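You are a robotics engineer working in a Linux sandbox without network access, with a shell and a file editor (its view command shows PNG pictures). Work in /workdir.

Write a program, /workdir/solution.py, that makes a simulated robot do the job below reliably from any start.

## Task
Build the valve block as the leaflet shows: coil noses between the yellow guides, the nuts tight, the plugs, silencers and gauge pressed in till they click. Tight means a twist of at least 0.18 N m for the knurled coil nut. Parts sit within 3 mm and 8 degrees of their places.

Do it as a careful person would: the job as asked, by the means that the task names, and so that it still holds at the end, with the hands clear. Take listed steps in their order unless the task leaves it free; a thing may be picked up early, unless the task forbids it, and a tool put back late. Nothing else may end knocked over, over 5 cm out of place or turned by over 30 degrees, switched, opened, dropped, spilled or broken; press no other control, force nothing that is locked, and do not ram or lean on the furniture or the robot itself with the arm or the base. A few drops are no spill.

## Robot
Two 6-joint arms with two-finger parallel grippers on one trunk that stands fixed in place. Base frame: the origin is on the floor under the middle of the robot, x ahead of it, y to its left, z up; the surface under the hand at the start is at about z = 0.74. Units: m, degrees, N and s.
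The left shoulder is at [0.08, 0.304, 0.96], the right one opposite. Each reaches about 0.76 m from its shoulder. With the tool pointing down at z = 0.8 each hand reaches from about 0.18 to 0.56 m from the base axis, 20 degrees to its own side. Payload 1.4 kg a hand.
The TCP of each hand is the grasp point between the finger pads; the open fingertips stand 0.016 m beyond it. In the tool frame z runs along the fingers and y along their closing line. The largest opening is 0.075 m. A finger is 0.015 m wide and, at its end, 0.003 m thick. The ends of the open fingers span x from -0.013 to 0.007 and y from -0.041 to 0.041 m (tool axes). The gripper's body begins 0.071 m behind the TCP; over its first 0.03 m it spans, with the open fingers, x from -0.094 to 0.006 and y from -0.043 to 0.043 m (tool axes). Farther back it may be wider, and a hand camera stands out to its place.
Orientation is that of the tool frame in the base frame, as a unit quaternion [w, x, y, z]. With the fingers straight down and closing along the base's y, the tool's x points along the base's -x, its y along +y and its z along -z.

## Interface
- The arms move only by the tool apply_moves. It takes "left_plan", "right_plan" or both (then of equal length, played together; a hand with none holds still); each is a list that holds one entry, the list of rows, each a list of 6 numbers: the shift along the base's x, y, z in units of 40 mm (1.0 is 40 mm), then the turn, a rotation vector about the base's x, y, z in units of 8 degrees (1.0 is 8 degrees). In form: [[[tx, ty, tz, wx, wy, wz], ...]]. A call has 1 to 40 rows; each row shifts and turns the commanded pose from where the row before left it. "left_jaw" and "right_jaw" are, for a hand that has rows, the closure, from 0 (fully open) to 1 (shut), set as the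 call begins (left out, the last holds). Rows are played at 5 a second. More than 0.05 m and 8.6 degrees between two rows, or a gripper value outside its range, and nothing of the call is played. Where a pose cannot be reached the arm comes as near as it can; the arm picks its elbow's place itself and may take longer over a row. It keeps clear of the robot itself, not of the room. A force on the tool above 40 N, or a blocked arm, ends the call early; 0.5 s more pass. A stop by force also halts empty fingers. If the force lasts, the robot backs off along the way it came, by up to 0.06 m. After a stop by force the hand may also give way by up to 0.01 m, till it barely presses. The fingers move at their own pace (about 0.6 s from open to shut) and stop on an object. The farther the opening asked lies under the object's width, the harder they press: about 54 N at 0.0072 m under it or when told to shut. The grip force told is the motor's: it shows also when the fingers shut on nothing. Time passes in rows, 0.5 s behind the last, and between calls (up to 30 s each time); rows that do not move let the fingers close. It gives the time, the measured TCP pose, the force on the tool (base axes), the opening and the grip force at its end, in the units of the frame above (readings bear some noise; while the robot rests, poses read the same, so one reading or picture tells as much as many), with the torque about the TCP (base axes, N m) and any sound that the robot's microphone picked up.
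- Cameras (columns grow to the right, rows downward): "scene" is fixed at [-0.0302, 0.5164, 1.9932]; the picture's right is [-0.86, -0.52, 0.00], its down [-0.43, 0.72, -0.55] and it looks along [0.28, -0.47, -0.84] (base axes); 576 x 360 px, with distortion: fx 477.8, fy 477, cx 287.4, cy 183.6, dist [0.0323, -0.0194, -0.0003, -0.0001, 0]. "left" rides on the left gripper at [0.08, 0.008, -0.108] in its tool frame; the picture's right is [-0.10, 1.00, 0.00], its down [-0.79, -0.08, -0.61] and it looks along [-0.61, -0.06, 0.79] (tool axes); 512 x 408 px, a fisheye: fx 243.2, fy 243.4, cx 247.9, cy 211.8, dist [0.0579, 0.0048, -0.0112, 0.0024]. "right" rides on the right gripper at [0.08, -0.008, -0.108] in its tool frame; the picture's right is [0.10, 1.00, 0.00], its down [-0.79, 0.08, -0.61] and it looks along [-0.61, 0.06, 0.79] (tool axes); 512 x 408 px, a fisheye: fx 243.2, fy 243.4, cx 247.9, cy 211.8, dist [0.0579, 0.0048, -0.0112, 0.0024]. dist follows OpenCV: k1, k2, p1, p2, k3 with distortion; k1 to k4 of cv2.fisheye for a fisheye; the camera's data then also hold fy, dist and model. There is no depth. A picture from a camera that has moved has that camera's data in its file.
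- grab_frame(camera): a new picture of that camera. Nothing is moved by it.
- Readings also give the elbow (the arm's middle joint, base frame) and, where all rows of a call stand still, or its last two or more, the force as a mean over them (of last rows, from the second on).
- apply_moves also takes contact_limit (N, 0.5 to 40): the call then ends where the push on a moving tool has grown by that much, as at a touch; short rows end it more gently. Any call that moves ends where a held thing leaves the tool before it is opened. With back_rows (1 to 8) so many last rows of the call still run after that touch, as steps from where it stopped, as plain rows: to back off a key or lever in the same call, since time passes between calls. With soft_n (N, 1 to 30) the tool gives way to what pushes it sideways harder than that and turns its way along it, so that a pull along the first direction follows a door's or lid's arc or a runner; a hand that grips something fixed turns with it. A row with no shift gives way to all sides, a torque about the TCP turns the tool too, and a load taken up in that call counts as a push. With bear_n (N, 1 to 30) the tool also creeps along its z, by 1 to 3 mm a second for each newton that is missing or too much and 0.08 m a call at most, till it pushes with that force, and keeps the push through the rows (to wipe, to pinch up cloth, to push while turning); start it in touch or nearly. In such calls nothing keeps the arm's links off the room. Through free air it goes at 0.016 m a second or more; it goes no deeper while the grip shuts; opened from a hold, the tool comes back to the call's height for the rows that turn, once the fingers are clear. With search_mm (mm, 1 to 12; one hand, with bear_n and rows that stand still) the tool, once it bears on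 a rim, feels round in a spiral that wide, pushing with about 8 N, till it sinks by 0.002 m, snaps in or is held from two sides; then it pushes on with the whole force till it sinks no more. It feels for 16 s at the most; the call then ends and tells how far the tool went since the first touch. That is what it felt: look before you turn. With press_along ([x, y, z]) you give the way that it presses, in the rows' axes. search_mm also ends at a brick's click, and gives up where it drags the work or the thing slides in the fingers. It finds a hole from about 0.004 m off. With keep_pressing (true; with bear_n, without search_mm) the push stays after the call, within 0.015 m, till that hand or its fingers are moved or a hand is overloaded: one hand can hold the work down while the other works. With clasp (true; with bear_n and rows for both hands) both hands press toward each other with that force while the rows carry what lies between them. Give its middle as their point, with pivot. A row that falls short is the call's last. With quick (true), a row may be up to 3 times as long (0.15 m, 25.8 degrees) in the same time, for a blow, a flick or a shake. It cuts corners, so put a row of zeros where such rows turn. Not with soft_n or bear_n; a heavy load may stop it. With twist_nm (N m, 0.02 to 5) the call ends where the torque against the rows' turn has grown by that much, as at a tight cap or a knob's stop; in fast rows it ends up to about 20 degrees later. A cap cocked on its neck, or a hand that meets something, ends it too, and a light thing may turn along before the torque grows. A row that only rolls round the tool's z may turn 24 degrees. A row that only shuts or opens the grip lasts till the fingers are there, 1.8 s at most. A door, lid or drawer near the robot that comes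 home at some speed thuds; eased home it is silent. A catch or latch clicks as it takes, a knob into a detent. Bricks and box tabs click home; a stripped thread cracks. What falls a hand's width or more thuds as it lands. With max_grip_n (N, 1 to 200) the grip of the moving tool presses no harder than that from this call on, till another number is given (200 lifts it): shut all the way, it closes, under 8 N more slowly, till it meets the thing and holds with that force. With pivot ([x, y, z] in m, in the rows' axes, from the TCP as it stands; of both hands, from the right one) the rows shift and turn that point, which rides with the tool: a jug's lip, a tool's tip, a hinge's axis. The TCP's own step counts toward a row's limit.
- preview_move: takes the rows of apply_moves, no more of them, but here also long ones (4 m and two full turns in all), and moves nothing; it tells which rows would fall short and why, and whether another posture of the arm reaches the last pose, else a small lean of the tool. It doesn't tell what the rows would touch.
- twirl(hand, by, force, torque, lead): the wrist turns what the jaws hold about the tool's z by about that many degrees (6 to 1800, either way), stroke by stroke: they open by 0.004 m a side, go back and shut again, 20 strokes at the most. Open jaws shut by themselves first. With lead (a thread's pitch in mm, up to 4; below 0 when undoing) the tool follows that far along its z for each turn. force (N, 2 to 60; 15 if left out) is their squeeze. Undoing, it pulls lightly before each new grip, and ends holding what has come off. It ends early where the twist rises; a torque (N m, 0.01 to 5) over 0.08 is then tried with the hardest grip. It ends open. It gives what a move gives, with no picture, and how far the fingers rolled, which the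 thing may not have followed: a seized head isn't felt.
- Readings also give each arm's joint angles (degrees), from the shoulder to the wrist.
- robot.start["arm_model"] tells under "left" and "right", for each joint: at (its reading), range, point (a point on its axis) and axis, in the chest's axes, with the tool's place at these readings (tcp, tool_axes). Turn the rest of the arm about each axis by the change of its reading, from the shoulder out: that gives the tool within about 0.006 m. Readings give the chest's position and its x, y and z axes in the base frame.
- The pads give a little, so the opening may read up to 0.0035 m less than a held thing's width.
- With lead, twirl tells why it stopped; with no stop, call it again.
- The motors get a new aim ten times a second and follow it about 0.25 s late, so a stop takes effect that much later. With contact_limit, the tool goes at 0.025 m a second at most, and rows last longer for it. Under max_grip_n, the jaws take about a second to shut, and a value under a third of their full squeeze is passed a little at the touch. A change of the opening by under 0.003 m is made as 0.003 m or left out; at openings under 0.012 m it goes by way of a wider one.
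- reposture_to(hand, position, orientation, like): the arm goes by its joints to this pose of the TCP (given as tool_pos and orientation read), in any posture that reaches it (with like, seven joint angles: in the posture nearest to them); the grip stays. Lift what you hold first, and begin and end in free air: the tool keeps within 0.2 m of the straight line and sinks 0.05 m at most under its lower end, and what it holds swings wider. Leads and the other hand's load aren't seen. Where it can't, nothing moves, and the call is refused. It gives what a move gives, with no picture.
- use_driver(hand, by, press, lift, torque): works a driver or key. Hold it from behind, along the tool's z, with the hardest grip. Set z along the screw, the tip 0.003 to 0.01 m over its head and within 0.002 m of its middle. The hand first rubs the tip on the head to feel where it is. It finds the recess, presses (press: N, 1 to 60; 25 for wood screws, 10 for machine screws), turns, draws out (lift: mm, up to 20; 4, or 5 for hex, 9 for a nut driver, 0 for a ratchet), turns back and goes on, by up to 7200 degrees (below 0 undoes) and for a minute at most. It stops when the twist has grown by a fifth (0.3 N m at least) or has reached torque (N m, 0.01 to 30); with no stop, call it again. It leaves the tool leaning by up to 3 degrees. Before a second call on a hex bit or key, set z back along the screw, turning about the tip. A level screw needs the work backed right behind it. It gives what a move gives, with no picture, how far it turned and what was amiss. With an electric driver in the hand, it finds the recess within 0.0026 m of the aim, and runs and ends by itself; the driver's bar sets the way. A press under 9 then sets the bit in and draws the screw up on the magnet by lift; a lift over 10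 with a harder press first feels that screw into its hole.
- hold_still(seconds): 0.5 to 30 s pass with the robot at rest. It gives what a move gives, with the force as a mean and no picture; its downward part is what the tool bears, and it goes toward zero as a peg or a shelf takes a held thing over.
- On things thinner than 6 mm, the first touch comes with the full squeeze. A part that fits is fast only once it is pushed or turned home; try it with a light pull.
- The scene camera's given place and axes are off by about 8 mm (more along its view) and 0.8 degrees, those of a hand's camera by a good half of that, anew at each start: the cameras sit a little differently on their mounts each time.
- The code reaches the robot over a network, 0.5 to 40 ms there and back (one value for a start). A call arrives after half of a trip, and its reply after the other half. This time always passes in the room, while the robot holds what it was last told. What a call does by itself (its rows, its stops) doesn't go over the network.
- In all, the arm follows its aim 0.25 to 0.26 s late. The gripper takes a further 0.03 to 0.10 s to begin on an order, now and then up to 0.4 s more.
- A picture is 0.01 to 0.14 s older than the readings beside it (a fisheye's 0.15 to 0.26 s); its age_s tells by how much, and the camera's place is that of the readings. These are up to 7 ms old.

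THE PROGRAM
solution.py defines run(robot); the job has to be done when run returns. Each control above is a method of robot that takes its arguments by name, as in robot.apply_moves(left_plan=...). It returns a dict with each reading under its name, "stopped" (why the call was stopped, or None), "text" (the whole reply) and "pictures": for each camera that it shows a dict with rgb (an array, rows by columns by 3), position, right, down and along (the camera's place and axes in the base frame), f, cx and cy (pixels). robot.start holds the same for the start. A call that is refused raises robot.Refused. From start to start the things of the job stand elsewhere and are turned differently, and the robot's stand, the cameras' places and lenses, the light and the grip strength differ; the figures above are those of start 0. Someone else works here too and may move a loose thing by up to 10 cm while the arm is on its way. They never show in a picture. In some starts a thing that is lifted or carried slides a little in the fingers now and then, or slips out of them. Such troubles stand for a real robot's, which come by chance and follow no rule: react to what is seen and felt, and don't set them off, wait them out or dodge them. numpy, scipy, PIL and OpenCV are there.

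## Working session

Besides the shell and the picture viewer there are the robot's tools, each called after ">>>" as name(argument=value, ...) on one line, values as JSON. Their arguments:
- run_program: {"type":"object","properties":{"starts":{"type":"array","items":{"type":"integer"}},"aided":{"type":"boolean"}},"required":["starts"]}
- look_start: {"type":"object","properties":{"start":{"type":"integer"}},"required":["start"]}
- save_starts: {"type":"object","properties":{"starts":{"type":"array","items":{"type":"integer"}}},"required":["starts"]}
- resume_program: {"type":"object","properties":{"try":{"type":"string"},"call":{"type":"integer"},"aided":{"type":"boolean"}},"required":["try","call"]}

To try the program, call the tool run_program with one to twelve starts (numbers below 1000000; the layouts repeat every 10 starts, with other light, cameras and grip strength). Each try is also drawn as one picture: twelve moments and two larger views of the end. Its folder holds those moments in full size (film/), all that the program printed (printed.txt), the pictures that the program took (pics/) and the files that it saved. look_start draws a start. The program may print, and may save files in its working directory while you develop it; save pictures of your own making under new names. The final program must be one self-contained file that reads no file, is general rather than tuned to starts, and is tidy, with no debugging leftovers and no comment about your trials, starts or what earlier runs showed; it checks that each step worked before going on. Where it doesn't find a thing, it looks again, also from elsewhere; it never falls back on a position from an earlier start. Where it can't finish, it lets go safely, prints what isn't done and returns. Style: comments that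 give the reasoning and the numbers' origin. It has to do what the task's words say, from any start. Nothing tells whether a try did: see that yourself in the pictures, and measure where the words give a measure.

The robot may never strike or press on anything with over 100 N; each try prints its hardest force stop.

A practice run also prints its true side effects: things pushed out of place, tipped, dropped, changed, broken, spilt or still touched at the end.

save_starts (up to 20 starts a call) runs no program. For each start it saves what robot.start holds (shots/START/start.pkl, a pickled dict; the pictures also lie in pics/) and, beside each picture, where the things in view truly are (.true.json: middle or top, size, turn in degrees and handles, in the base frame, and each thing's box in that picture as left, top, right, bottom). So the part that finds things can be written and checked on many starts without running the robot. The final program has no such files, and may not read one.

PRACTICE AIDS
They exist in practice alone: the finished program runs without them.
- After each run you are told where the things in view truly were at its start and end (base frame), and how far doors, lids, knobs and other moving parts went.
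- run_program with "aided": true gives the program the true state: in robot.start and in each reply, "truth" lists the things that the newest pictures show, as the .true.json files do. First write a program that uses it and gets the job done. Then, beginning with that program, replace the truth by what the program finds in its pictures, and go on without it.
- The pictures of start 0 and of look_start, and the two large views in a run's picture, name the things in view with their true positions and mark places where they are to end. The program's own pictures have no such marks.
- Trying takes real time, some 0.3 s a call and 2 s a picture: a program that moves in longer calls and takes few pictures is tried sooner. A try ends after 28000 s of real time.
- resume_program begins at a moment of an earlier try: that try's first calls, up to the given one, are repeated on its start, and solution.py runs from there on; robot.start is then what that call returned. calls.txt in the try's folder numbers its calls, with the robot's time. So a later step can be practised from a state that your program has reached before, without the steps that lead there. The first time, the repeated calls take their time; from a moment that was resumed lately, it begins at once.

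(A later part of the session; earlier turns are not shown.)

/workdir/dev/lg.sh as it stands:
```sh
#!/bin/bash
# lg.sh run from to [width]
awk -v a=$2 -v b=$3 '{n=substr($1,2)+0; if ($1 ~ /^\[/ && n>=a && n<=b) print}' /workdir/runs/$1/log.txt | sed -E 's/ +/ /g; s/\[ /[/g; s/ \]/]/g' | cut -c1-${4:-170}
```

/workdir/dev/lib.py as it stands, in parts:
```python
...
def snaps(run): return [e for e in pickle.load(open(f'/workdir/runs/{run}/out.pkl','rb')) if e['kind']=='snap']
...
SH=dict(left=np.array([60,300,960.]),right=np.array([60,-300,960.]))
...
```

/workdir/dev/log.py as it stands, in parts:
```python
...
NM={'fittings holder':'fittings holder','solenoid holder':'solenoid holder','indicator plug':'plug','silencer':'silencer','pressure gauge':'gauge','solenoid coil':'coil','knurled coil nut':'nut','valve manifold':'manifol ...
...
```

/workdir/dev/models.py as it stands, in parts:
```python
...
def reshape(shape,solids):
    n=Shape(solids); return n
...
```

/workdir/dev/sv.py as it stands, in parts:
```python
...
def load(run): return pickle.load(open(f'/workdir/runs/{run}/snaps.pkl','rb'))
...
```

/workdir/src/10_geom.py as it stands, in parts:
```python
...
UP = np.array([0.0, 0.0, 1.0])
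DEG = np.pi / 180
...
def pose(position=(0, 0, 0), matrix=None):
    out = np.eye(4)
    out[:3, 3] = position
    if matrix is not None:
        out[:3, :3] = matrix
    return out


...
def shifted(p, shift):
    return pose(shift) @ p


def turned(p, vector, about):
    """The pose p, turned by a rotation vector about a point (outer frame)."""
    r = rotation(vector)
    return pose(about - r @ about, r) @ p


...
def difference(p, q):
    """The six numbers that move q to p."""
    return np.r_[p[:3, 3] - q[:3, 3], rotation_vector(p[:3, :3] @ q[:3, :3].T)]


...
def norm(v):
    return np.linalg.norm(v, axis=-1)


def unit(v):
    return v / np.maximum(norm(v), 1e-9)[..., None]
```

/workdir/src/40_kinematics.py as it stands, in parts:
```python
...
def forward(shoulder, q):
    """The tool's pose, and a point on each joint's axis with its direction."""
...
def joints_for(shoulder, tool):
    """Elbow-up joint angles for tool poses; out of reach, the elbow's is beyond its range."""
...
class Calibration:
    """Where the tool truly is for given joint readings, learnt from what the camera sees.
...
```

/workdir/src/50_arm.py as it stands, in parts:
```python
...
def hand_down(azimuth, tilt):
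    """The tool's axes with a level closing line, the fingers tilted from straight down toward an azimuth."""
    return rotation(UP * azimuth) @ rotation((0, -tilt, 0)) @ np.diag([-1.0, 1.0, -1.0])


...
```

```bash
cd /workdir/dev && cat > t32.py <<'E'
from picks import *
for r in sorted(glob.glob('/workdir/runs/0*_*/snaps.pkl')):
    run=r.split('/')[-2]; S=load(run); known={}; out=[]
    for e in S:
        held=[b for b in e['bodies'] if b[2]=='held']
        for t in e['truth'] or []:
            k=NM.get(t['name']); c=np.array(t['centre'])*1e3
            if k is None or c[2]>778: continue
            if held and held[0][0]==k and norm(held[0][1][:3,3]-c)<45: known.setdefault(k,[]).append(c); continue
            if k in known and min(norm(c-x) for x in known[k])>4 and (len(known[k])>={'plug':3,'coil':3,'nut':3,'silencer':2}.get(k,1)): out.append(f"{e['n']}:{k}{c.round().astype(int).tolist()} tilt{t['tilt']} d{min(norm(c-x) for x in known[k]):.0f}")
            if k not in known or min(norm(c-x) for x in known[k])>4: known.setdefault(k,[]).append(c)
    print(run,'; '.join(out)[:600])
E
OMP_NUM_THREADS=1 python3 t32.py; ./lg.sh 011_start18 18 36 200
```

```text
008_start10 
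008_start18 22:coil[518, 25, 765] tilt0 d11
009_start12 30:plug[425, -314, 771] tilt5 d10; 30:plug[434, -373, 774] tilt5 d13; 30:silencer[490, -303, 776] tilt5 d8; 30:silencer[500, -362, 778] tilt5 d9; 30:fittings holder[469, -368, 759] tilt5 d11; 32:plug[400, -299, 771] tilt3 d29; 32:plug[417, -357, 768] tilt3 d24; 32:silencer[480, -338, 777] tilt3 d31; 32:gauge[497, -395, 772] tilt3 d34; 32:fittings holder[451, -345, 756] tilt3 d29; 77:fittings holder[439, -344, 770] tilt4 d18; 79:plug[428, -338, 768] tilt178 d22; 79:silencer[469, -338, 777] tilt2 d11; 79:gauge[446, -392, 777] tilt166 d51; 79:fittings holder[442, -350, 756] tilt2 d10; 150:silence
009_start16 29:plug[435, -344, 776] tilt8 d14; 29:silencer[484, -340, 778] tilt11 d7; 29:silencer[561, -398, 748] tilt90 d77; 29:gauge[486, -460, 775] tilt11 d7; 29:fittings holder[451, -400, 760] tilt8 d13; 31:plug[582, -302, 754] tilt180 d147; 31:plug[567, -338, 751] tilt90 d39; 31:silencer[33, -715, 27] tilt16 d934; 31:gauge[614, -326, 761] tilt180 d183; 31:fittings holder[471, -368, 752] tilt0 d36; 33:silencer[0, -700, 8] tilt90 d41; 65:plug[582, -52, 748] tilt90 d250
010_start13 
010_start15 86:gauge[291, -7, 761] tilt0 d395
010_start18 30:plug[365, -370, 770] tilt4 d7; 30:plug[353, -414, 773] tilt4 d10; 30:fittings holder[409, -425, 759] tilt4 d8; 32:plug[421, -380, 751] tilt90 d56; 32:plug[371, -340, 751] tilt90 d35; 32:silencer[545, -326, 748] tilt90 d121; 32:gauge[551, -377, 774] tilt15 d140; 32:fittings holder[481, -390, 764] tilt9 d77
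010_start19 
011_start10 99:nut[505, 25, 758] tilt0 d5
011_start12 50:coil[420, -31, 755] tilt0 d219; 343:nut[302, -6, 748] tilt0 d24; 365:nut[605, 18, 753] tilt90 d214
011_start13 33:coil[385, 17, 755] tilt0 d23; 487:nut[299, 164, 748] tilt0 d19; 782:plug[394, 20, 754] tilt0 d23; 870:silencer[309, 277, 763] tilt0 d437
011_start15 276:nut[267, -156, 753] tilt90 d462; 487:gauge[288, -9, 761] tilt0 d394; 514:gauge[381, 233, 761] tilt0 d259
011_start17 
011_start18 
012_start10 58:coil[404, -49, 755] tilt0 d17
012_start13 35:coil[385, 22, 755] tilt0 d21
012_start15 
012_start17 
[18 62] look ho0.28/78 ma0.77/1381 seen 0 sh-1.00 tool [389.9 -408.1 870.7] 
[18 62] stock ['ma', 'le', 'so', 'fi', 'co', 'co', 'co', 'nu', 'nu', 'nu', 'pl', 'pl', 'pl', 'si', 'si', 'ga']
[18 62] build
[18 62] fit_part coil [478. -282. 803.]
[18 62] fetch coil [478. -282. 803.]
[18 62] take right coil w24 tilt30 [540. 90. 750.]
[19 72] play r 25 tool [535.1 89.9 823.6] F [-0.7 -1. -0.2] M [2. -3. -2.] w 34.9
[20 72] look so0.17/81 seen 0 sh0.35 tool [535.1 89.9 823.6] ERR [-3.9 -2.9 -0.] tilt 0 
[21 79] play r 11 tool [545.5 95.2 779.3] F [-0.2 -0.1 0.7] M [-5. 0. -3.] w 34.9
[22 79] look so0.25/59 seen 0 sh0.53 tool [545.5 95.2 779.3] ERR [-12.8 -7.8 -0.] tilt 0 
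[23 80] play r 2 tool [546.6 94.5 777.9] F [1.2 1.7 3.5] M [0. 6. -2.] w 34.9
[24 81] play r 2 tool [546.6 94.4 777.6] F [-2.3 -2.4 1.8] M [-1. 1. -1.] w 34.9
[25 82] play r 2 tool [547.7 94.1 777.9] F [-3.2 -1.8 1.7] M [-1. 3. 1.] w 34.9
[26 83] play r 2 tool [547.7 94.2 777.7] F [0.3 2. 5.3] M [3. 8. 4.] w 34.9
[27 84] play r 1 tool [547.5 95.2 778.8] F [-1.8 -2.1 -0.9] M [2. -1. 0.] w 23.2
[28 84] look so0.20/60 seen 0 sh0.23 tool [547.5 95.2 778.8] ERR [-12.6 -8.4 0.] tilt 1 grip [13.8 0. 25.2]
[29 87] play r 8 tool [544.2 92.7 793.9] F [-1. 0.1 -1.2] M [2. -2. 1.] w 23.2
[29 87] insert right [478. -282. 803.]
[29 87] carry_to right [478. -282. 803.] 52.7
[30 93] play r 18 foot [2.2 -1.5 52.8] lean [0.1 0.3] yaw 0.2 F [0.6 0.7 0.1] M [1. 4. 1.] w 23.2
[31 93] look ma0.75/1318 seen 1 sh0.45 foot [2.6 -3.1 58.8] lean [0.1 -3.3] yaw 0.2 ERR [-0.4 11. -2.9] tilt 1 TRUE [3.1 -14.9 61.3] yaw 3 grip [10.9 0.1 19.2]
[32 96] play r 8 foot [2. -1.6 43.5] lean [-0.1 -0.3] yaw 0.1 F [0. 0.3 -0.8] M [-2. 3. -4.] w 23.2
[33 96] look fi0.74/291 ma0.73/1321 seen 1 sh0.45 foot [2.3 -2.1 43.4] lean [-0.2 -0.6] yaw 0.2 ERR [-0.9 9.7 -3.] tilt 2 TRUE [3.1 -11.9 46.3] yaw 3 grip [10.9 0.1 19.2]
[34 98] play r 2 foot [0.2 0.8 42.3] lean [-0.2 -0.] yaw -0.3 F [-2.4 0.2 -0.3] M [-4. -4. 2.] w 23.2
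[35 98] play r 2 foot [-2. 0.5 40.7] lean [0.3 0.1] yaw 0.2 F [0.1 1. -0.9] M [-5. 4. -3.] w 23.2
[36 99] play r 2 foot [0.5 0.6 41.1] lean [-0.3 0.3] yaw -0.1 F [-1.6 -0.2 -1.6] M [-4. -2. -2.] w 23.2
```

```bash
cd /workdir/dev && cat > t33.py <<'E'
from picks import *
from scipy.optimize import least_squares
def model(x,sh,mount,q,grav):
    e=x[:6]+0
    if grav:
        t,p,a=forward(sh,q); out=unit((p[4]-sh)*(1,1,0)); 
        r=lambda P,j:((P-p[j])@out)/1000
        hand=p[4]+70*t[:3,2]
        tq=np.array([r(p[2],1)*1.2+r(p[3],1)*.8+r(hand,1),r(p[3],2)*.8+r(hand,2),r(hand,3)])
        e[1:4]+=x[11:14]*tq; e[4]+=x[14]*np.cross(hand-p[4],-UP)@a[4]/1000
    base=shifted(turned(np.eye(4),np.r_[x[9:11],0],sh),x[6:9]); return base@forward(sh,q+e)[0]@mount
for run in ('011_start12','011_start13','011_start15','011_start17','011_start18'):
  S=load(run)
  for side in('left','right'):
    D=[]
    for e in S:
        if e['side']==side and norm(e['cam'][:2,3]-e['bodies'][0][1][:2,3])<230 and all(np.abs(d['q']-e['q']).max()>4*DEG for d in D): D.append(e)
    if len(D)<10: continue
    s=f'{run} {side} {len(D)}'; X=[]
    for grav in(0,1):
        pr=np.r_[Calibration.PRIOR,[.1]*4]
        f=lambda x:np.r_[np.concatenate([difference(e['cam'],model(x,SH[side],e['mount'],e['q'],grav))/np.r_[[.7]*3,[.15*DEG]*3] for e in D]),x/pr]
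        r=least_squares(f,np.zeros(15),x_scale=pr,loss='soft_l1'); R=r.fun[:-15].reshape(-1,6)*np.r_[[.7]*3,[.15]*3]; X.append(r.x)
        s+=f' | rms {np.sqrt((R**2).mean(0)).round(2)}'+(f' g {(r.x[11:]/DEG).round(1)}' if grav else '')
    q=joints_for(SH[side],pose((300,0,765),hand_down(0.5*(1 if side=='right' else -1),0)))
    print(s,'diff',difference(model(X[1],SH[side],D[0]['mount'],q,1),model(X[0],SH[side],D[0]['mount'],q,0))[:3].round(1))
E
OMP_NUM_THREADS=1 python3 t33.py; python3 sv.py 011_start12 2 1 343 345 351 354
```

```text
011_start12 right 36 | rms [0.78 1.2  0.75 0.32 0.23 0.11] | rms [0.72 1.25 0.7  0.31 0.22 0.11] g [ 0.3  0.6 -2.7  5.3] diff [ 0.2 -0.1  0.2]
011_start13 left 34 | rms [0.57 0.67 0.65 0.16 0.16 0.09] | rms [0.56 0.68 0.61 0.16 0.16 0.09] g [ 0.   0.6 -1.2  1.3] diff [ 0.1 -0.   0.1]
011_start15 left 24 | rms [0.54 0.73 0.37 0.11 0.1  0.11] | rms [0.52 0.71 0.38 0.1  0.09 0.12] g [-0.1  1.  -1.  -1.7] diff [0.1 0.1 0.2]
011_start15 right 13 | rms [1.16 0.67 1.28 0.19 0.2  0.05] | rms [1.11 0.65 1.16 0.19 0.16 0.05] g [ 1.1 -4.3  2.2 -5.3] diff [-1.2 -1.1  0.4]
011_start17 left 31 | rms [1.05 1.24 1.08 0.25 0.23 0.1 ] | rms [0.99 1.2  0.99 0.25 0.23 0.1 ] g [ 1.  -4.3  4.2 -0.7] diff [-0.5  0.9 -0.4]
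011_start18 right 30 | rms [0.76 0.8  0.52 0.25 0.18 0.13] | rms [0.75 0.8  0.5  0.25 0.18 0.13] g [ 0.2  0.4  2.7 -0.4] diff [ 0.3 -0.  -0.1]
```

View /workdir/dev/m.png

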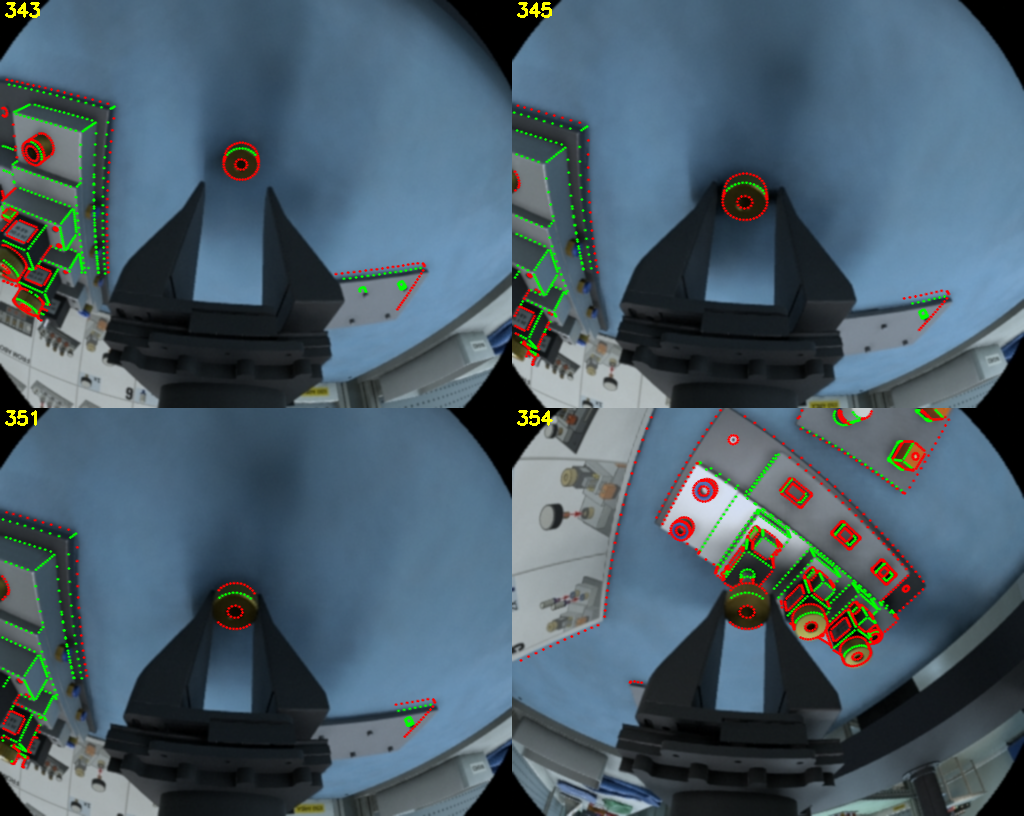

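```bash
cd /workdir; ls; ls src dev; wc -l src/*.py
```

```text
dev
log.txt
pics
runs
shots
solution.py
src
start0
dev:
MP.pkl
P10.pkl
PP.pkl
a1.py
ba0.py
base0.py
base1.py
build.py
dim_coil.pkl
dim_gauge.pkl
dim_nut.pkl
dim_plug.pkl
dim_silencer.pkl
dims.py
e1.pkl
ed.py
fing0.py
fing1.py
fing2.py
fits.pkl
hand.pkl
ids.txt
kin0.py
lay.py
lg.sh
lib.py
log.py
m.png
models.py
mont.py
mounts.pkl
picks.pkl
picks.py
sv.py
t1.py
t10.py
t11.py
t12.py
t13.py
t14.py
t15.py
t16.py
t17.py
t18.py
t19.py
t2.py
t20.py
t21.py
t22.py
t23.py
t24.py
t25.py
t26.py
t27.py
t28.py
t29.py
t3.py
t30.py
t31.py
t32.py
t33.py
t4.py
t5.py
t6.py
t7.py
t8.py
t9.py
x1.py
x2.py
x3.py
x4.py
x5.py
x6.py
x7.py
xa.py
z.png
z.py
z2.png

src:
10_geom.py
20_vision.py
25_search.py
30_things.py
40_kinematics.py
45_hand.py
50_arm.py
60_world.py
70_plan.py
80_job.py
   99 src/10_geom.py
  368 src/20_vision.py
   86 src/25_search.py
   68 src/30_things.py
  122 src/40_kinematics.py
   75 src/45_hand.py
  157 src/50_arm.py
  313 src/60_world.py
  188 src/70_plan.py
  350 src/80_job.py
 1826 total
```

```bash
cd /workdir; cat src/10_geom.py src/20_vision.py
```

```text
import functools
import itertools

import cv2
import numpy as np
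from scipy.linalg import block_diag
from scipy.spatial.transform import Rotation

# ---------------------------------------------------------------------------
# Geometry.  Lengths are in mm and poses are 4x4 matrices; metres appear only
# where the robot is spoken to.
# ---------------------------------------------------------------------------

UP = np.array([0.0, 0.0, 1.0])
DEG = np.pi / 180


def rotation(vector):
    return cv2.Rodrigues(np.asarray(vector, float))[0]


def rotation_vector(matrix):
    return Rotation.from_matrix(matrix).as_rotvec()


def pose(position=(0, 0, 0), matrix=None):
    out = np.eye(4)
    out[:3, 3] = position
    if matrix is not None:
        out[:3, :3] = matrix
    return out


def upright(x, y, z, yaw=0.0):
    return pose((x, y, z), rotation(UP * yaw))


def inverse(p):
    return np.linalg.inv(p)


def carry(p, points):
    return np.asarray(points, float) @ p[:3, :3].T + p[:3, 3]


def nudge(six):
    """The pose of a shift (first three) and a rotation vector (last three)."""
    return pose(six[:3], rotation(six[3:6]))


def as_six(p):
    return np.r_[p[:3, 3], rotation_vector(p[:3, :3])]


def shifted(p, shift):
    return pose(shift) @ p


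def turned(p, vector, about):
    """The pose p, turned by a rotation vector about a point (outer frame)."""
    r = rotation(vector)
    return pose(about - r @ about, r) @ p


def moved(p, six):
    """The pose p, shifted and turned about its own origin along the outer axes."""
    return pose(p[:3, 3] + six[:3], rotation(six[3:6]) @ p[:3, :3])


def difference(p, q):
    """The six numbers that move q to p."""
    return np.r_[p[:3, 3] - q[:3, 3], rotation_vector(p[:3, :3] @ q[:3, :3].T)]


def blend(p, q, share):
    """The pose this share of the straight way from p to q."""
    return moved(p, share * difference(q, p))


def yaw_of(p):
    return np.arctan2(p[1, 0] - p[0, 1], p[0, 0] + p[1, 1])


def lean_of(p):
    return np.arccos(np.clip(p[2, 2], -1, 1))


def wrap(angle, period=2 * np.pi):
    return (angle + period / 2) % period - period / 2


def norm(v):
    return np.linalg.norm(v, axis=-1)


def unit(v):
    return v / np.maximum(norm(v), 1e-9)[..., None]


# ---------------------------------------------------------------------------
# Pictures, and things modelled as boxes and upright cylinders.
# ---------------------------------------------------------------------------

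# Measured in pictures balanced on the bench top: each material's colour (RGB) from above
# and as a wall, and the spread of its tones (see `tones`).
COLOURS = {
    "bench": ((108, 145, 176), (108, 145, 176), (0.22, 0.04, 0.02)),
    "alu": ((140, 145, 149), (71, 79, 83), (0.25, 0.04, 0.02)),
    "steel": ((102, 112, 116), (65, 72, 75), (0.3, 0.06, 0.02)),
    "plate": ((65, 70, 74), (37, 50, 62), (0.22, 0.04, 0.02)),
    "grey": ((110, 117, 125), (55, 64, 70), (0.22, 0.04, 0.02)),
    "black": ((48, 51, 54), (18, 21, 23), (0.22, 0.05, 0.02)),
    "hole": ((8, 8, 7), (8, 8, 7), (0.3, 0.35, 0.1)),
    "yellow": ((165, 141, 70), (76, 69, 32), (0.28, 0.2, 0.07)),
    "brass": ((120, 105, 55), (59, 53, 29), (0.28, 0.25, 0.08)),
    "blue": ((54, 84, 156), (16, 31, 62), (0.28, 0.2, 0.03)),
    "orange": ((192, 106, 51), (105, 58, 29), (0.22, 0.22, 0.06)),
    "white": ((198, 204, 206), (122, 132, 133), (0.22, 0.04, 0.02)),
    "label": ((130, 135, 138), (71, 77, 80), (0.3, 0.04, 0.02)),
    "lamp": ((185, 173, 127), (185, 173, 127), (0.25, 0.2, 0.05)),
}
MATERIALS = list(COLOURS)
PALETTE, WALL_PALETTE, TONE_SPREAD = (np.array(column, float) for column in zip(*COLOURS.values()))
# Brightness and two colour differences; colour edges are the most telling ones.
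OPPONENT = np.array([[0.33, 0.34, 0.33], [0.8, 0.0, -0.8], [-0.5, 1.0, -0.5]])
QUARTER_TURN = np.array([[0.0, 1.0], [-1.0, 0.0]])


class View:
    """One picture with its lens; `pose` is the camera's place in the world."""

    def __init__(self, picture, gain=None):
        self.focal = np.array([picture["f"], picture["fy"]])
        self.centre = np.array([picture["cx"], picture["cy"]])
        self.dist = np.array(picture["dist"], float)
        self.pose = pose(1000 * np.array(picture["position"]), Rotation.from_matrix(
            np.c_[picture["right"], picture["down"], picture["along"]]).as_matrix())
        rgb = picture["rgb"].astype(np.float32)
        rows, columns = np.indices(rgb.shape[:2])
        # The fisheye's corners are black beyond this radius.
        self.free = np.hypot(columns - self.centre[0], rows - self.centre[1]) < 276
        self.gain = self._balance(rgb) if gain is None else gain
        self.rgb = cv2.GaussianBlur(rgb, (0, 0), 0.6) * self.gain
        self.image = self.rgb @ OPPONENT.T.astype(np.float32)

    def _balance(self, rgb):
        """Gains that give the bench, the largest bluish area, its standard colour."""
        pixels = cv2.blur(rgb, (5, 5))[::4, ::4][self.free[::4, ::4]] + 1
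        blueness = np.log(pixels[:, 2] / pixels[:, 0])
        light = pixels[:, 2] > 0.5 * np.percentile(pixels[:, 2], 80)
        bench = pixels[light & (np.abs(blueness - np.percentile(blueness[light], 85)) < 0.12)]
        return (PALETTE[0] / np.median(bench[bench[:, 2] >= np.median(bench[:, 2])], axis=0)).astype(np.float32)

    def _bent(self, angle):
        k, square = self.dist, angle * angle
        return angle * (1 + square * (k[0] + square * (k[1] + square * (k[2] + square * k[3]))))

    def project_local(self, points):
        radius = np.maximum(np.hypot(points[..., 0], points[..., 1]), 1e-9)
        angle = np.minimum(np.arctan2(radius, points[..., 2]), 1.4)
        return points[..., :2] * (self._bent(angle) / radius)[..., None] * self.focal + self.centre

    def project(self, points):
        return self.project_local(carry(inverse(self.pose), points))

    def rays(self, pixels):
        """World directions of these pixels."""
        flat = (np.asarray(pixels, float) - self.centre) / self.focal
        radius = np.maximum(norm(flat), 1e-9)
        angles = np.linspace(0, 1.4, 400)
        angle = np.interp(radius, self._bent(angles), angles)
        local = np.concatenate([flat * (np.sin(angle) / radius)[..., None], np.cos(angle)[..., None]], -1)
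        return local @ self.pose[:3, :3].T

    def on_level(self, pixels, height):
        rays = self.rays(pixels)
        eye = self.pose[:3, 3]
        return eye + rays * ((height - eye[2]) / np.minimum(rays[..., 2], -0.02))[..., None]

    def sees(self, pixels):
        """Whether these pixels lie in the picture and are not hidden by the hand."""
        u, v = np.rint(pixels[..., 0]).astype(int), np.rint(pixels[..., 1]).astype(int)
        rows, columns = self.free.shape
        inside = (u >= 2) & (u < columns - 2) & (v >= 2) & (v < rows - 2)
        return inside & self.free[np.clip(v, 0, rows - 1), np.clip(u, 0, columns - 1)]

    def sample(self, pixels, image=None):
        image = self.image if image is None else image
        flat = pixels.reshape(-1, 2).astype(np.float32)
        # cv2.remap wants a map with short sides.
        grid = np.resize(flat, (len(flat) // 1024 + 1, 1024, 2))
        values = cv2.remap(image, grid, None, cv2.INTER_LINEAR, borderMode=cv2.BORDER_REPLICATE)
        return values.reshape(-1, *image.shape[2:])[:len(flat)].reshape(*pixels.shape[:-1], *image.shape[2:])


def box(x, y, z, material):
    return (False, (x[0], y[0], z[0]), (x[1], y[1], z[1]), material)


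def slab(x, y, half_x, half_y, z, material):
    return box((x - half_x, x + half_x), (y - half_y, y + half_y), z, material)


def rod(x, y, radius, z, material):
    return (True, (x - radius, y - radius, z[0]), (x + radius, y + radius, z[1]), material)


def mark(height):
    """The z range of a flat marking, such as the mouth of a bore."""
    return (height - 0.05, height + 0.05)


class Shape:
    """A union of boxes and upright cylinders."""

    def __init__(self, solids):
        self.round = np.array([s[0] for s in solids])
        self.low = np.array([s[1] for s in solids], float)
        self.high = np.array([s[2] for s in solids], float)
        self.material = np.array([MATERIALS.index(s[3]) for s in solids])
        self.middle, self.half = (self.low + self.high) / 2, (self.high - self.low) / 2
        self.height = self.high[:, 2].max()
        self.radius = np.where(self.round, norm(self.middle[:, :2]) + self.half[:, 0],
                               norm(np.abs(self.middle[:, :2]) + self.half[:, :2])).max()
        self.bound = np.hypot(self.radius, self.height / 2)
        self.corners = np.array(list(itertools.product(*zip(self.low.min(0), self.high.max(0)))))
        self._lay_edges()

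    def _lay_edges(self):
        """Points along all edges, as (solid, place in its unit box, direction)."""
        rows = []
        for i, half in enumerate(self.half):
            thin = half < 0.2
            if self.round[i]:
                count = int(np.clip(half[0] * 3, 12, 40))
                for a in np.arange(count) * 2 * np.pi / count:
                    rows += [(i, np.cos(a), np.sin(a), z, -np.sin(a), np.cos(a), 0) for z in (1, -1)[:2 - thin[2]]]
                continue
            for axis in np.flatnonzero(~thin):
                b, c = (axis + 1) % 3, (axis + 2) % 3
                count = int(np.clip(half[axis] * 0.7, 2, 10) + half[axis] / 8)
                for sb in (1, -1)[:2 - thin[b]]:
                    for sc in (1, -1)[:2 - thin[c]]:
                        for along in (np.arange(count) + 1) * 2 / (count + 1) - 1:
                            place = np.zeros(3)
                            place[[axis, b, c]] = along, sb, sc
                            rows.append((i, *place, *np.eye(3)[axis]))
        self._edges = np.array(rows, float)

    def edges(self, eye):
        """Edge points with their directions, the cylinders' outlines from `eye` included."""
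        rows = [self._edges]
        for i in np.flatnonzero(self.round & (self.half[:, 2] > 1)):
            to_eye = eye[:2] - self.middle[i, :2]
            spread = np.arccos(min(self.half[i, 0] / max(norm(to_eye), 1e-6), 1))
            count = int(np.clip(self.half[i, 2] * 0.8, 1, 10))
            for a in np.arctan2(to_eye[1], to_eye[0]) + np.array([-spread, spread]):
                rows.append([(i, np.cos(a), np.sin(a), z, 0, 0, 1)
                             for z in (np.arange(count) + 1) * 2 / (count + 1) - 1])
        rows = np.vstack(rows)
        solid = rows[:, 0].astype(int)
        return self.middle[solid] + rows[:, 1:4] * self.half[solid], rows[:, 4:], solid

    def cast(self, eye, rays):
        """Distance, material and surface normal where the rays first meet the shape."""
        rays = np.where(np.abs(rays) < 1e-9, 1e-9, rays)
        a, b = (self.low - eye)[None] / rays[:, None], (self.high - eye)[None] / rays[:, None]
        enter, leave = np.minimum(a, b), np.maximum(a, b)
        if self.round.any():
            offset = eye[:2] - self.middle[self.round, :2]
            flat = (rays[:, :2] ** 2).sum(1)[:, None]
            mid = -(rays[:, :2] @ offset.T) / flat
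            square = mid ** 2 - ((offset ** 2).sum(1) - self.half[self.round, 0] ** 2) / flat
            chord = np.where(square > 0, np.sqrt(np.abs(square)), -1e6)
            enter[:, self.round, :2] = (mid - chord)[..., None]
            leave[:, self.round, :2] = (mid + chord)[..., None]
        near = np.maximum(np.maximum(enter[..., 0], enter[..., 1]), enter[..., 2])
        far = np.minimum(np.minimum(leave[..., 0], leave[..., 1]), leave[..., 2])
        near[(near > far) | (near < 0)] = np.inf
        solid, each = near.argmin(1), np.arange(len(rays))
        distance = near[each, solid]
        axis = enter[each, solid].argmax(1)
        normal = -np.eye(3)[axis] * np.sign(rays)
        wall = self.round[solid] & (axis < 2) & np.isfinite(distance)
        normal[wall] = unit((eye + rays[wall] * distance[wall, None] - self.middle[solid[wall]]) * (1, 1, 0))
        return distance, self.material[solid], normal

    def depth(self, up):
        """How far the shape reaches below its origin when this direction of its own points up."""
        level = np.where(self.round, self.half[:, 0] * norm(up[:2]), self.half[:, :2] @ np.abs(up[:2]))
        return (level + self.half[:, 2] * abs(up[2]) - self.middle @ up).max()

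    def clearance(self, points):
        """Distance from each point to the shape; below zero inside it."""
        offset = np.abs(points[:, None] - self.middle)
        gap = offset - self.half
        gap[:, self.round, 0] = norm(offset[:, self.round, :2]) - self.half[self.round, 0]
        gap[:, self.round, 1] = -1e3
        return (norm(np.maximum(gap, 0)) + np.minimum(gap.max(2), 0)).min(1)


class Body:
    """A shape at a place in the world."""

    def __init__(self, name, shape, place):
        self.name, self.shape, self.pose = name, shape, place
        self.state = "loose"

    @property
    def position(self):
        return self.pose[:3, 3]

    @property
    def middle(self):
        return carry(self.pose, UP * self.shape.height / 2)


def cast(view, bodies, rays):
    """Distance, material, normal and body number that these rays from the camera meet."""
    eye = view.pose[:3, 3]
    distance = np.full(len(rays), np.inf)
    material, owner = np.zeros(len(rays), int), np.full(len(rays), -1)
    normal = np.tile(UP, (len(rays), 1))
    for number, body in enumerate(bodies):
        near = np.flatnonzero(norm(np.cross(rays, body.middle - eye)) < body.shape.bound)
        if not len(near):
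            continue
        turn = body.pose[:3, :3]
        d, m, n = body.shape.cast((eye - body.position) @ turn, rays[near] @ turn)
        first = d < distance[near]
        hit = near[first]
        distance[hit], material[hit], normal[hit], owner[hit] = d[first], m[first], n[first] @ turn.T, number
    return distance, material, normal, owner


def shaded(material, normal):
    """Expected colour: the light comes from above, so walls are darker than tops."""
    up = np.clip(normal[:, 2:], 0, 1)
    return PALETTE[material] * up + WALL_PALETTE[material] * (1 - up)


def visible_edges(view, body, scene):
    """The body's edge points that the camera sees, each with the colour step expected across it."""
    eye = view.pose[:3, 3]
    local, along, solid = body.shape.edges(carry(inverse(body.pose), eye))
    points = carry(body.pose, local)
    pixels = view.project(points)
    keep = np.flatnonzero(view.sees(pixels))
    keep = keep[cast(view, scene, unit(points[keep] - eye))[0] > norm(points[keep] - eye) - 0.4]
    local, along, solid, points, pixels = local[keep], along[keep], solid[keep], points[keep], pixels[keep]
    tangent = view.project(points + 0.5 * along @ body.pose[:3, :3].T) - pixels
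    across = unit(tangent) @ QUARTER_TURN
    (d0, m0, n0, _), (d1, m1, n1, _) = (cast(view, scene, view.rays(pixels + s * across)) for s in (-1.3, 1.3))
    step = (shaded(m1, n1) - shaded(m0, n0)) @ OPPONENT.T
    # Where two flush faces of one material meet there is nothing to see.
    flush = (m0 == m1) & ((n0 * n1).sum(1) > 0.9) & (np.abs(np.minimum(d0, 1e4) - np.minimum(d1, 1e4)) < 8)
    keep = ~flush & (norm(tangent) > 0.12)
    # The sign of a step between like greys depends on the lamps, so it is left open.
    step[(m0 == m1) | (norm(step) < 35)] = 0
    return local[keep], along[keep], step[keep], solid[keep]


def seek_edges(view, pixels, across, step, reach):
    """How far each expected edge lies from its pixel, along `across`, and how clear it is (0 to 1)."""
    offsets = np.arange(-np.ceil(reach) - 1.5, np.ceil(reach) + 1.6, 0.5)
    line = pixels[:, None] + offsets[:, None] * across[:, None]
    beside = across[:, None, ::-1] * (1, -1)
    profile = sum(view.sample(line + s * beside) for s in (-1, 0, 1)) / 3
    slope = profile[:, 4:] - profile[:, :-4]
    size = norm(slope)
    agree = (slope * unit(step)[:, None]).sum(2)
    score = np.where(norm(step)[:, None] > 0, np.maximum(agree, 0) ** 2 / (size + 1e-6), 0.6 * size)
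    level = (profile[:, 4:, 0] + profile[:, :-4, 0]) / 2 + 40
    left, mid, right = score[:, :-2], score[:, 1:-1], score[:, 2:]
    clear = (mid / level[:, 1:-1]) * ((mid >= left) & (mid > right) & view.sees(line[:, 3:-3]))
    best = (np.sqrt(clear) * np.exp(-0.5 * (offsets[3:-3] / (0.8 * reach)) ** 2)).argmax(1)
    at = np.arange(len(best)), best
    fine = 0.25 * (left[at] - right[at]) / np.minimum(left[at] - 2 * mid[at] + right[at], -1e-6)
    return offsets[3:-3][best] + np.clip(fine, -0.3, 0.3), np.clip((clear[at] - 0.03) / 0.15, 0, 1)


def edge_terms(view, points, along, step, reach):
    """Pixel misses of world edge points, their clearness, and pixels per mm of motion."""
    pixels = view.project(points)
    across = unit(view.project(points + 0.5 * along) - pixels) @ QUARTER_TURN
    miss, clear = seek_edges(view, pixels, across, step, reach)
    gain = np.stack([((view.project(points + 0.1 * e) - pixels) * across).sum(1) * 10 for e in np.eye(3)], 1)
    return miss, clear, gain


def best_shift(view, scene, bodies, reach):
    """The level shift of these bodies, within `reach`, at which their edges agree best with the picture."""
    edges = [visible_edges(view, body, scene) for body in bodies]
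    points = np.vstack([carry(body.pose, edge[0]) for body, edge in zip(bodies, edges)])
    along = np.vstack([edge[1] @ body.pose[:3, :3].T for body, edge in zip(bodies, edges)])
    step = np.vstack([edge[2] for edge in edges])
    keep = np.flatnonzero(norm(step) > 0)
    keep = keep[::len(keep) // 400 + 1]
    points, along, step = points[keep], along[keep], unit(step[keep])
    across = 2.5 * unit(view.project(points + 0.5 * along) - view.project(points)) @ QUARTER_TURN
    grid = np.arange(-reach, reach + 1, 2.0)
    shifts = np.stack(np.meshgrid(grid, grid, [0]), -1).reshape(-1, 3)
    pixels = view.project(points + shifts[:, None])
    a, b = view.sample(pixels - across), view.sample(pixels + across)
    agree = ((b - a) * step).sum(2) / ((a[..., 0] + b[..., 0]) / 2 + 40)
    score = (np.clip(agree, -0.1, 0.25) * view.sees(pixels)).sum(1)
    # Along a lone straight edge all shifts are equally good; the least is taken.
    return shifts[((score + 1) * (1 - 0.15 * norm(shifts) / reach)).argmax()]


def robust_step(rows, miss, clear, reach, prior, offset):
    """Least squares for the edge misses, with outliers weighted down and a Gaussian prior."""
    change = np.zeros(rows.shape[1])
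    for width in np.geomspace(reach, max(0.3 * reach, 0.6), 5):
        # Neighbouring points share their errors, so each counts as one of 1 px.
        weight = clear / (1 + ((miss - rows @ change) / width) ** 2) ** 2
        information = rows.T @ (rows * weight[:, None])
        change = np.linalg.solve(information + prior, rows.T @ (weight * miss) - prior @ offset)
    return change, information


def spread(shift=(0, 0, 0), degrees=(0, 0, 0), axes=np.eye(3)):
    """The covariance of a pose with these deviations along and about the given axes."""
    both = block_diag(axes, axes)
    return both @ np.diag(np.r_[np.maximum(shift, 1e-3), np.maximum(degrees, 1e-3) * DEG] ** 2) @ both.T


FIXED = spread()


def fit(view, scene, free, camera_covariance=None, reaches=(6, 4, 2.5, 1.5, 1.5), earlier=()):
    """Move bodies, and the camera if it is given a covariance, till their edges match the picture.

    `free` maps each body to be matched to the covariance of its place, in its own axes.
    With `earlier` views of the same scene, the covariance is that of all cameras together.
    Gives each body's share of edge points that were found, the number that were looked
    for, and what the picture tells about the camera's place (an information matrix).
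    """
    views, bodies = [view, *earlier], list(free)
    prior = block_diag(*(np.linalg.inv(covariance) for covariance in
                         (FIXED if camera_covariance is None else camera_covariance, *free.values())))
    offset = np.zeros(len(prior))
    slot = {thing: slice(6 * k, 6 * k + 6) for k, thing in enumerate(views + bodies)}
    pairs = list(itertools.product(views, bodies))
    for stage, reach in enumerate(reaches):
        if stage % 2 == 0:
            edges = [visible_edges(seer, body, scene) for seer, body in pairs]
        rows, misses, clears = [], [], []
        for (seer, body), (local, along, step, _) in zip(pairs, edges):
            points, turn = carry(body.pose, local), body.pose[:3, :3]
            miss, clear, gain = edge_terms(seer, points, along @ turn.T, step, reach)
            row = np.zeros((len(miss), len(prior)))
            row[:, slot[seer]] = -np.c_[gain, np.cross(points - seer.pose[:3, 3], gain)]
            row[:, slot[body]] = np.c_[gain @ turn, np.cross(local, gain @ turn)]
            rows.append(row), misses.append(miss), clears.append(clear)
        change, information = robust_step(np.vstack(rows), np.concatenate(misses), np.concatenate(clears),
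                                          reach, prior, offset)
        offset += change
        for seer in views:
            seer.pose = moved(seer.pose, change[slot[seer]])
        for body in bodies:
            body.pose = body.pose @ nudge(change[slot[body]])
    count = {body: len(miss) for body, miss in zip(bodies, misses)}
    share = {body: ((np.abs(miss - row @ change) < 0.9) & (clear > 0.15)).sum() / max(len(miss), 1)
             for body, row, miss, clear in zip(bodies, rows, misses, clears)}
    rest = information[6:, 6:] + prior[6:, 6:]
    return share, count, information[:6, :6] - information[:6, 6:] @ np.linalg.solve(rest, information[6:, :6])
```

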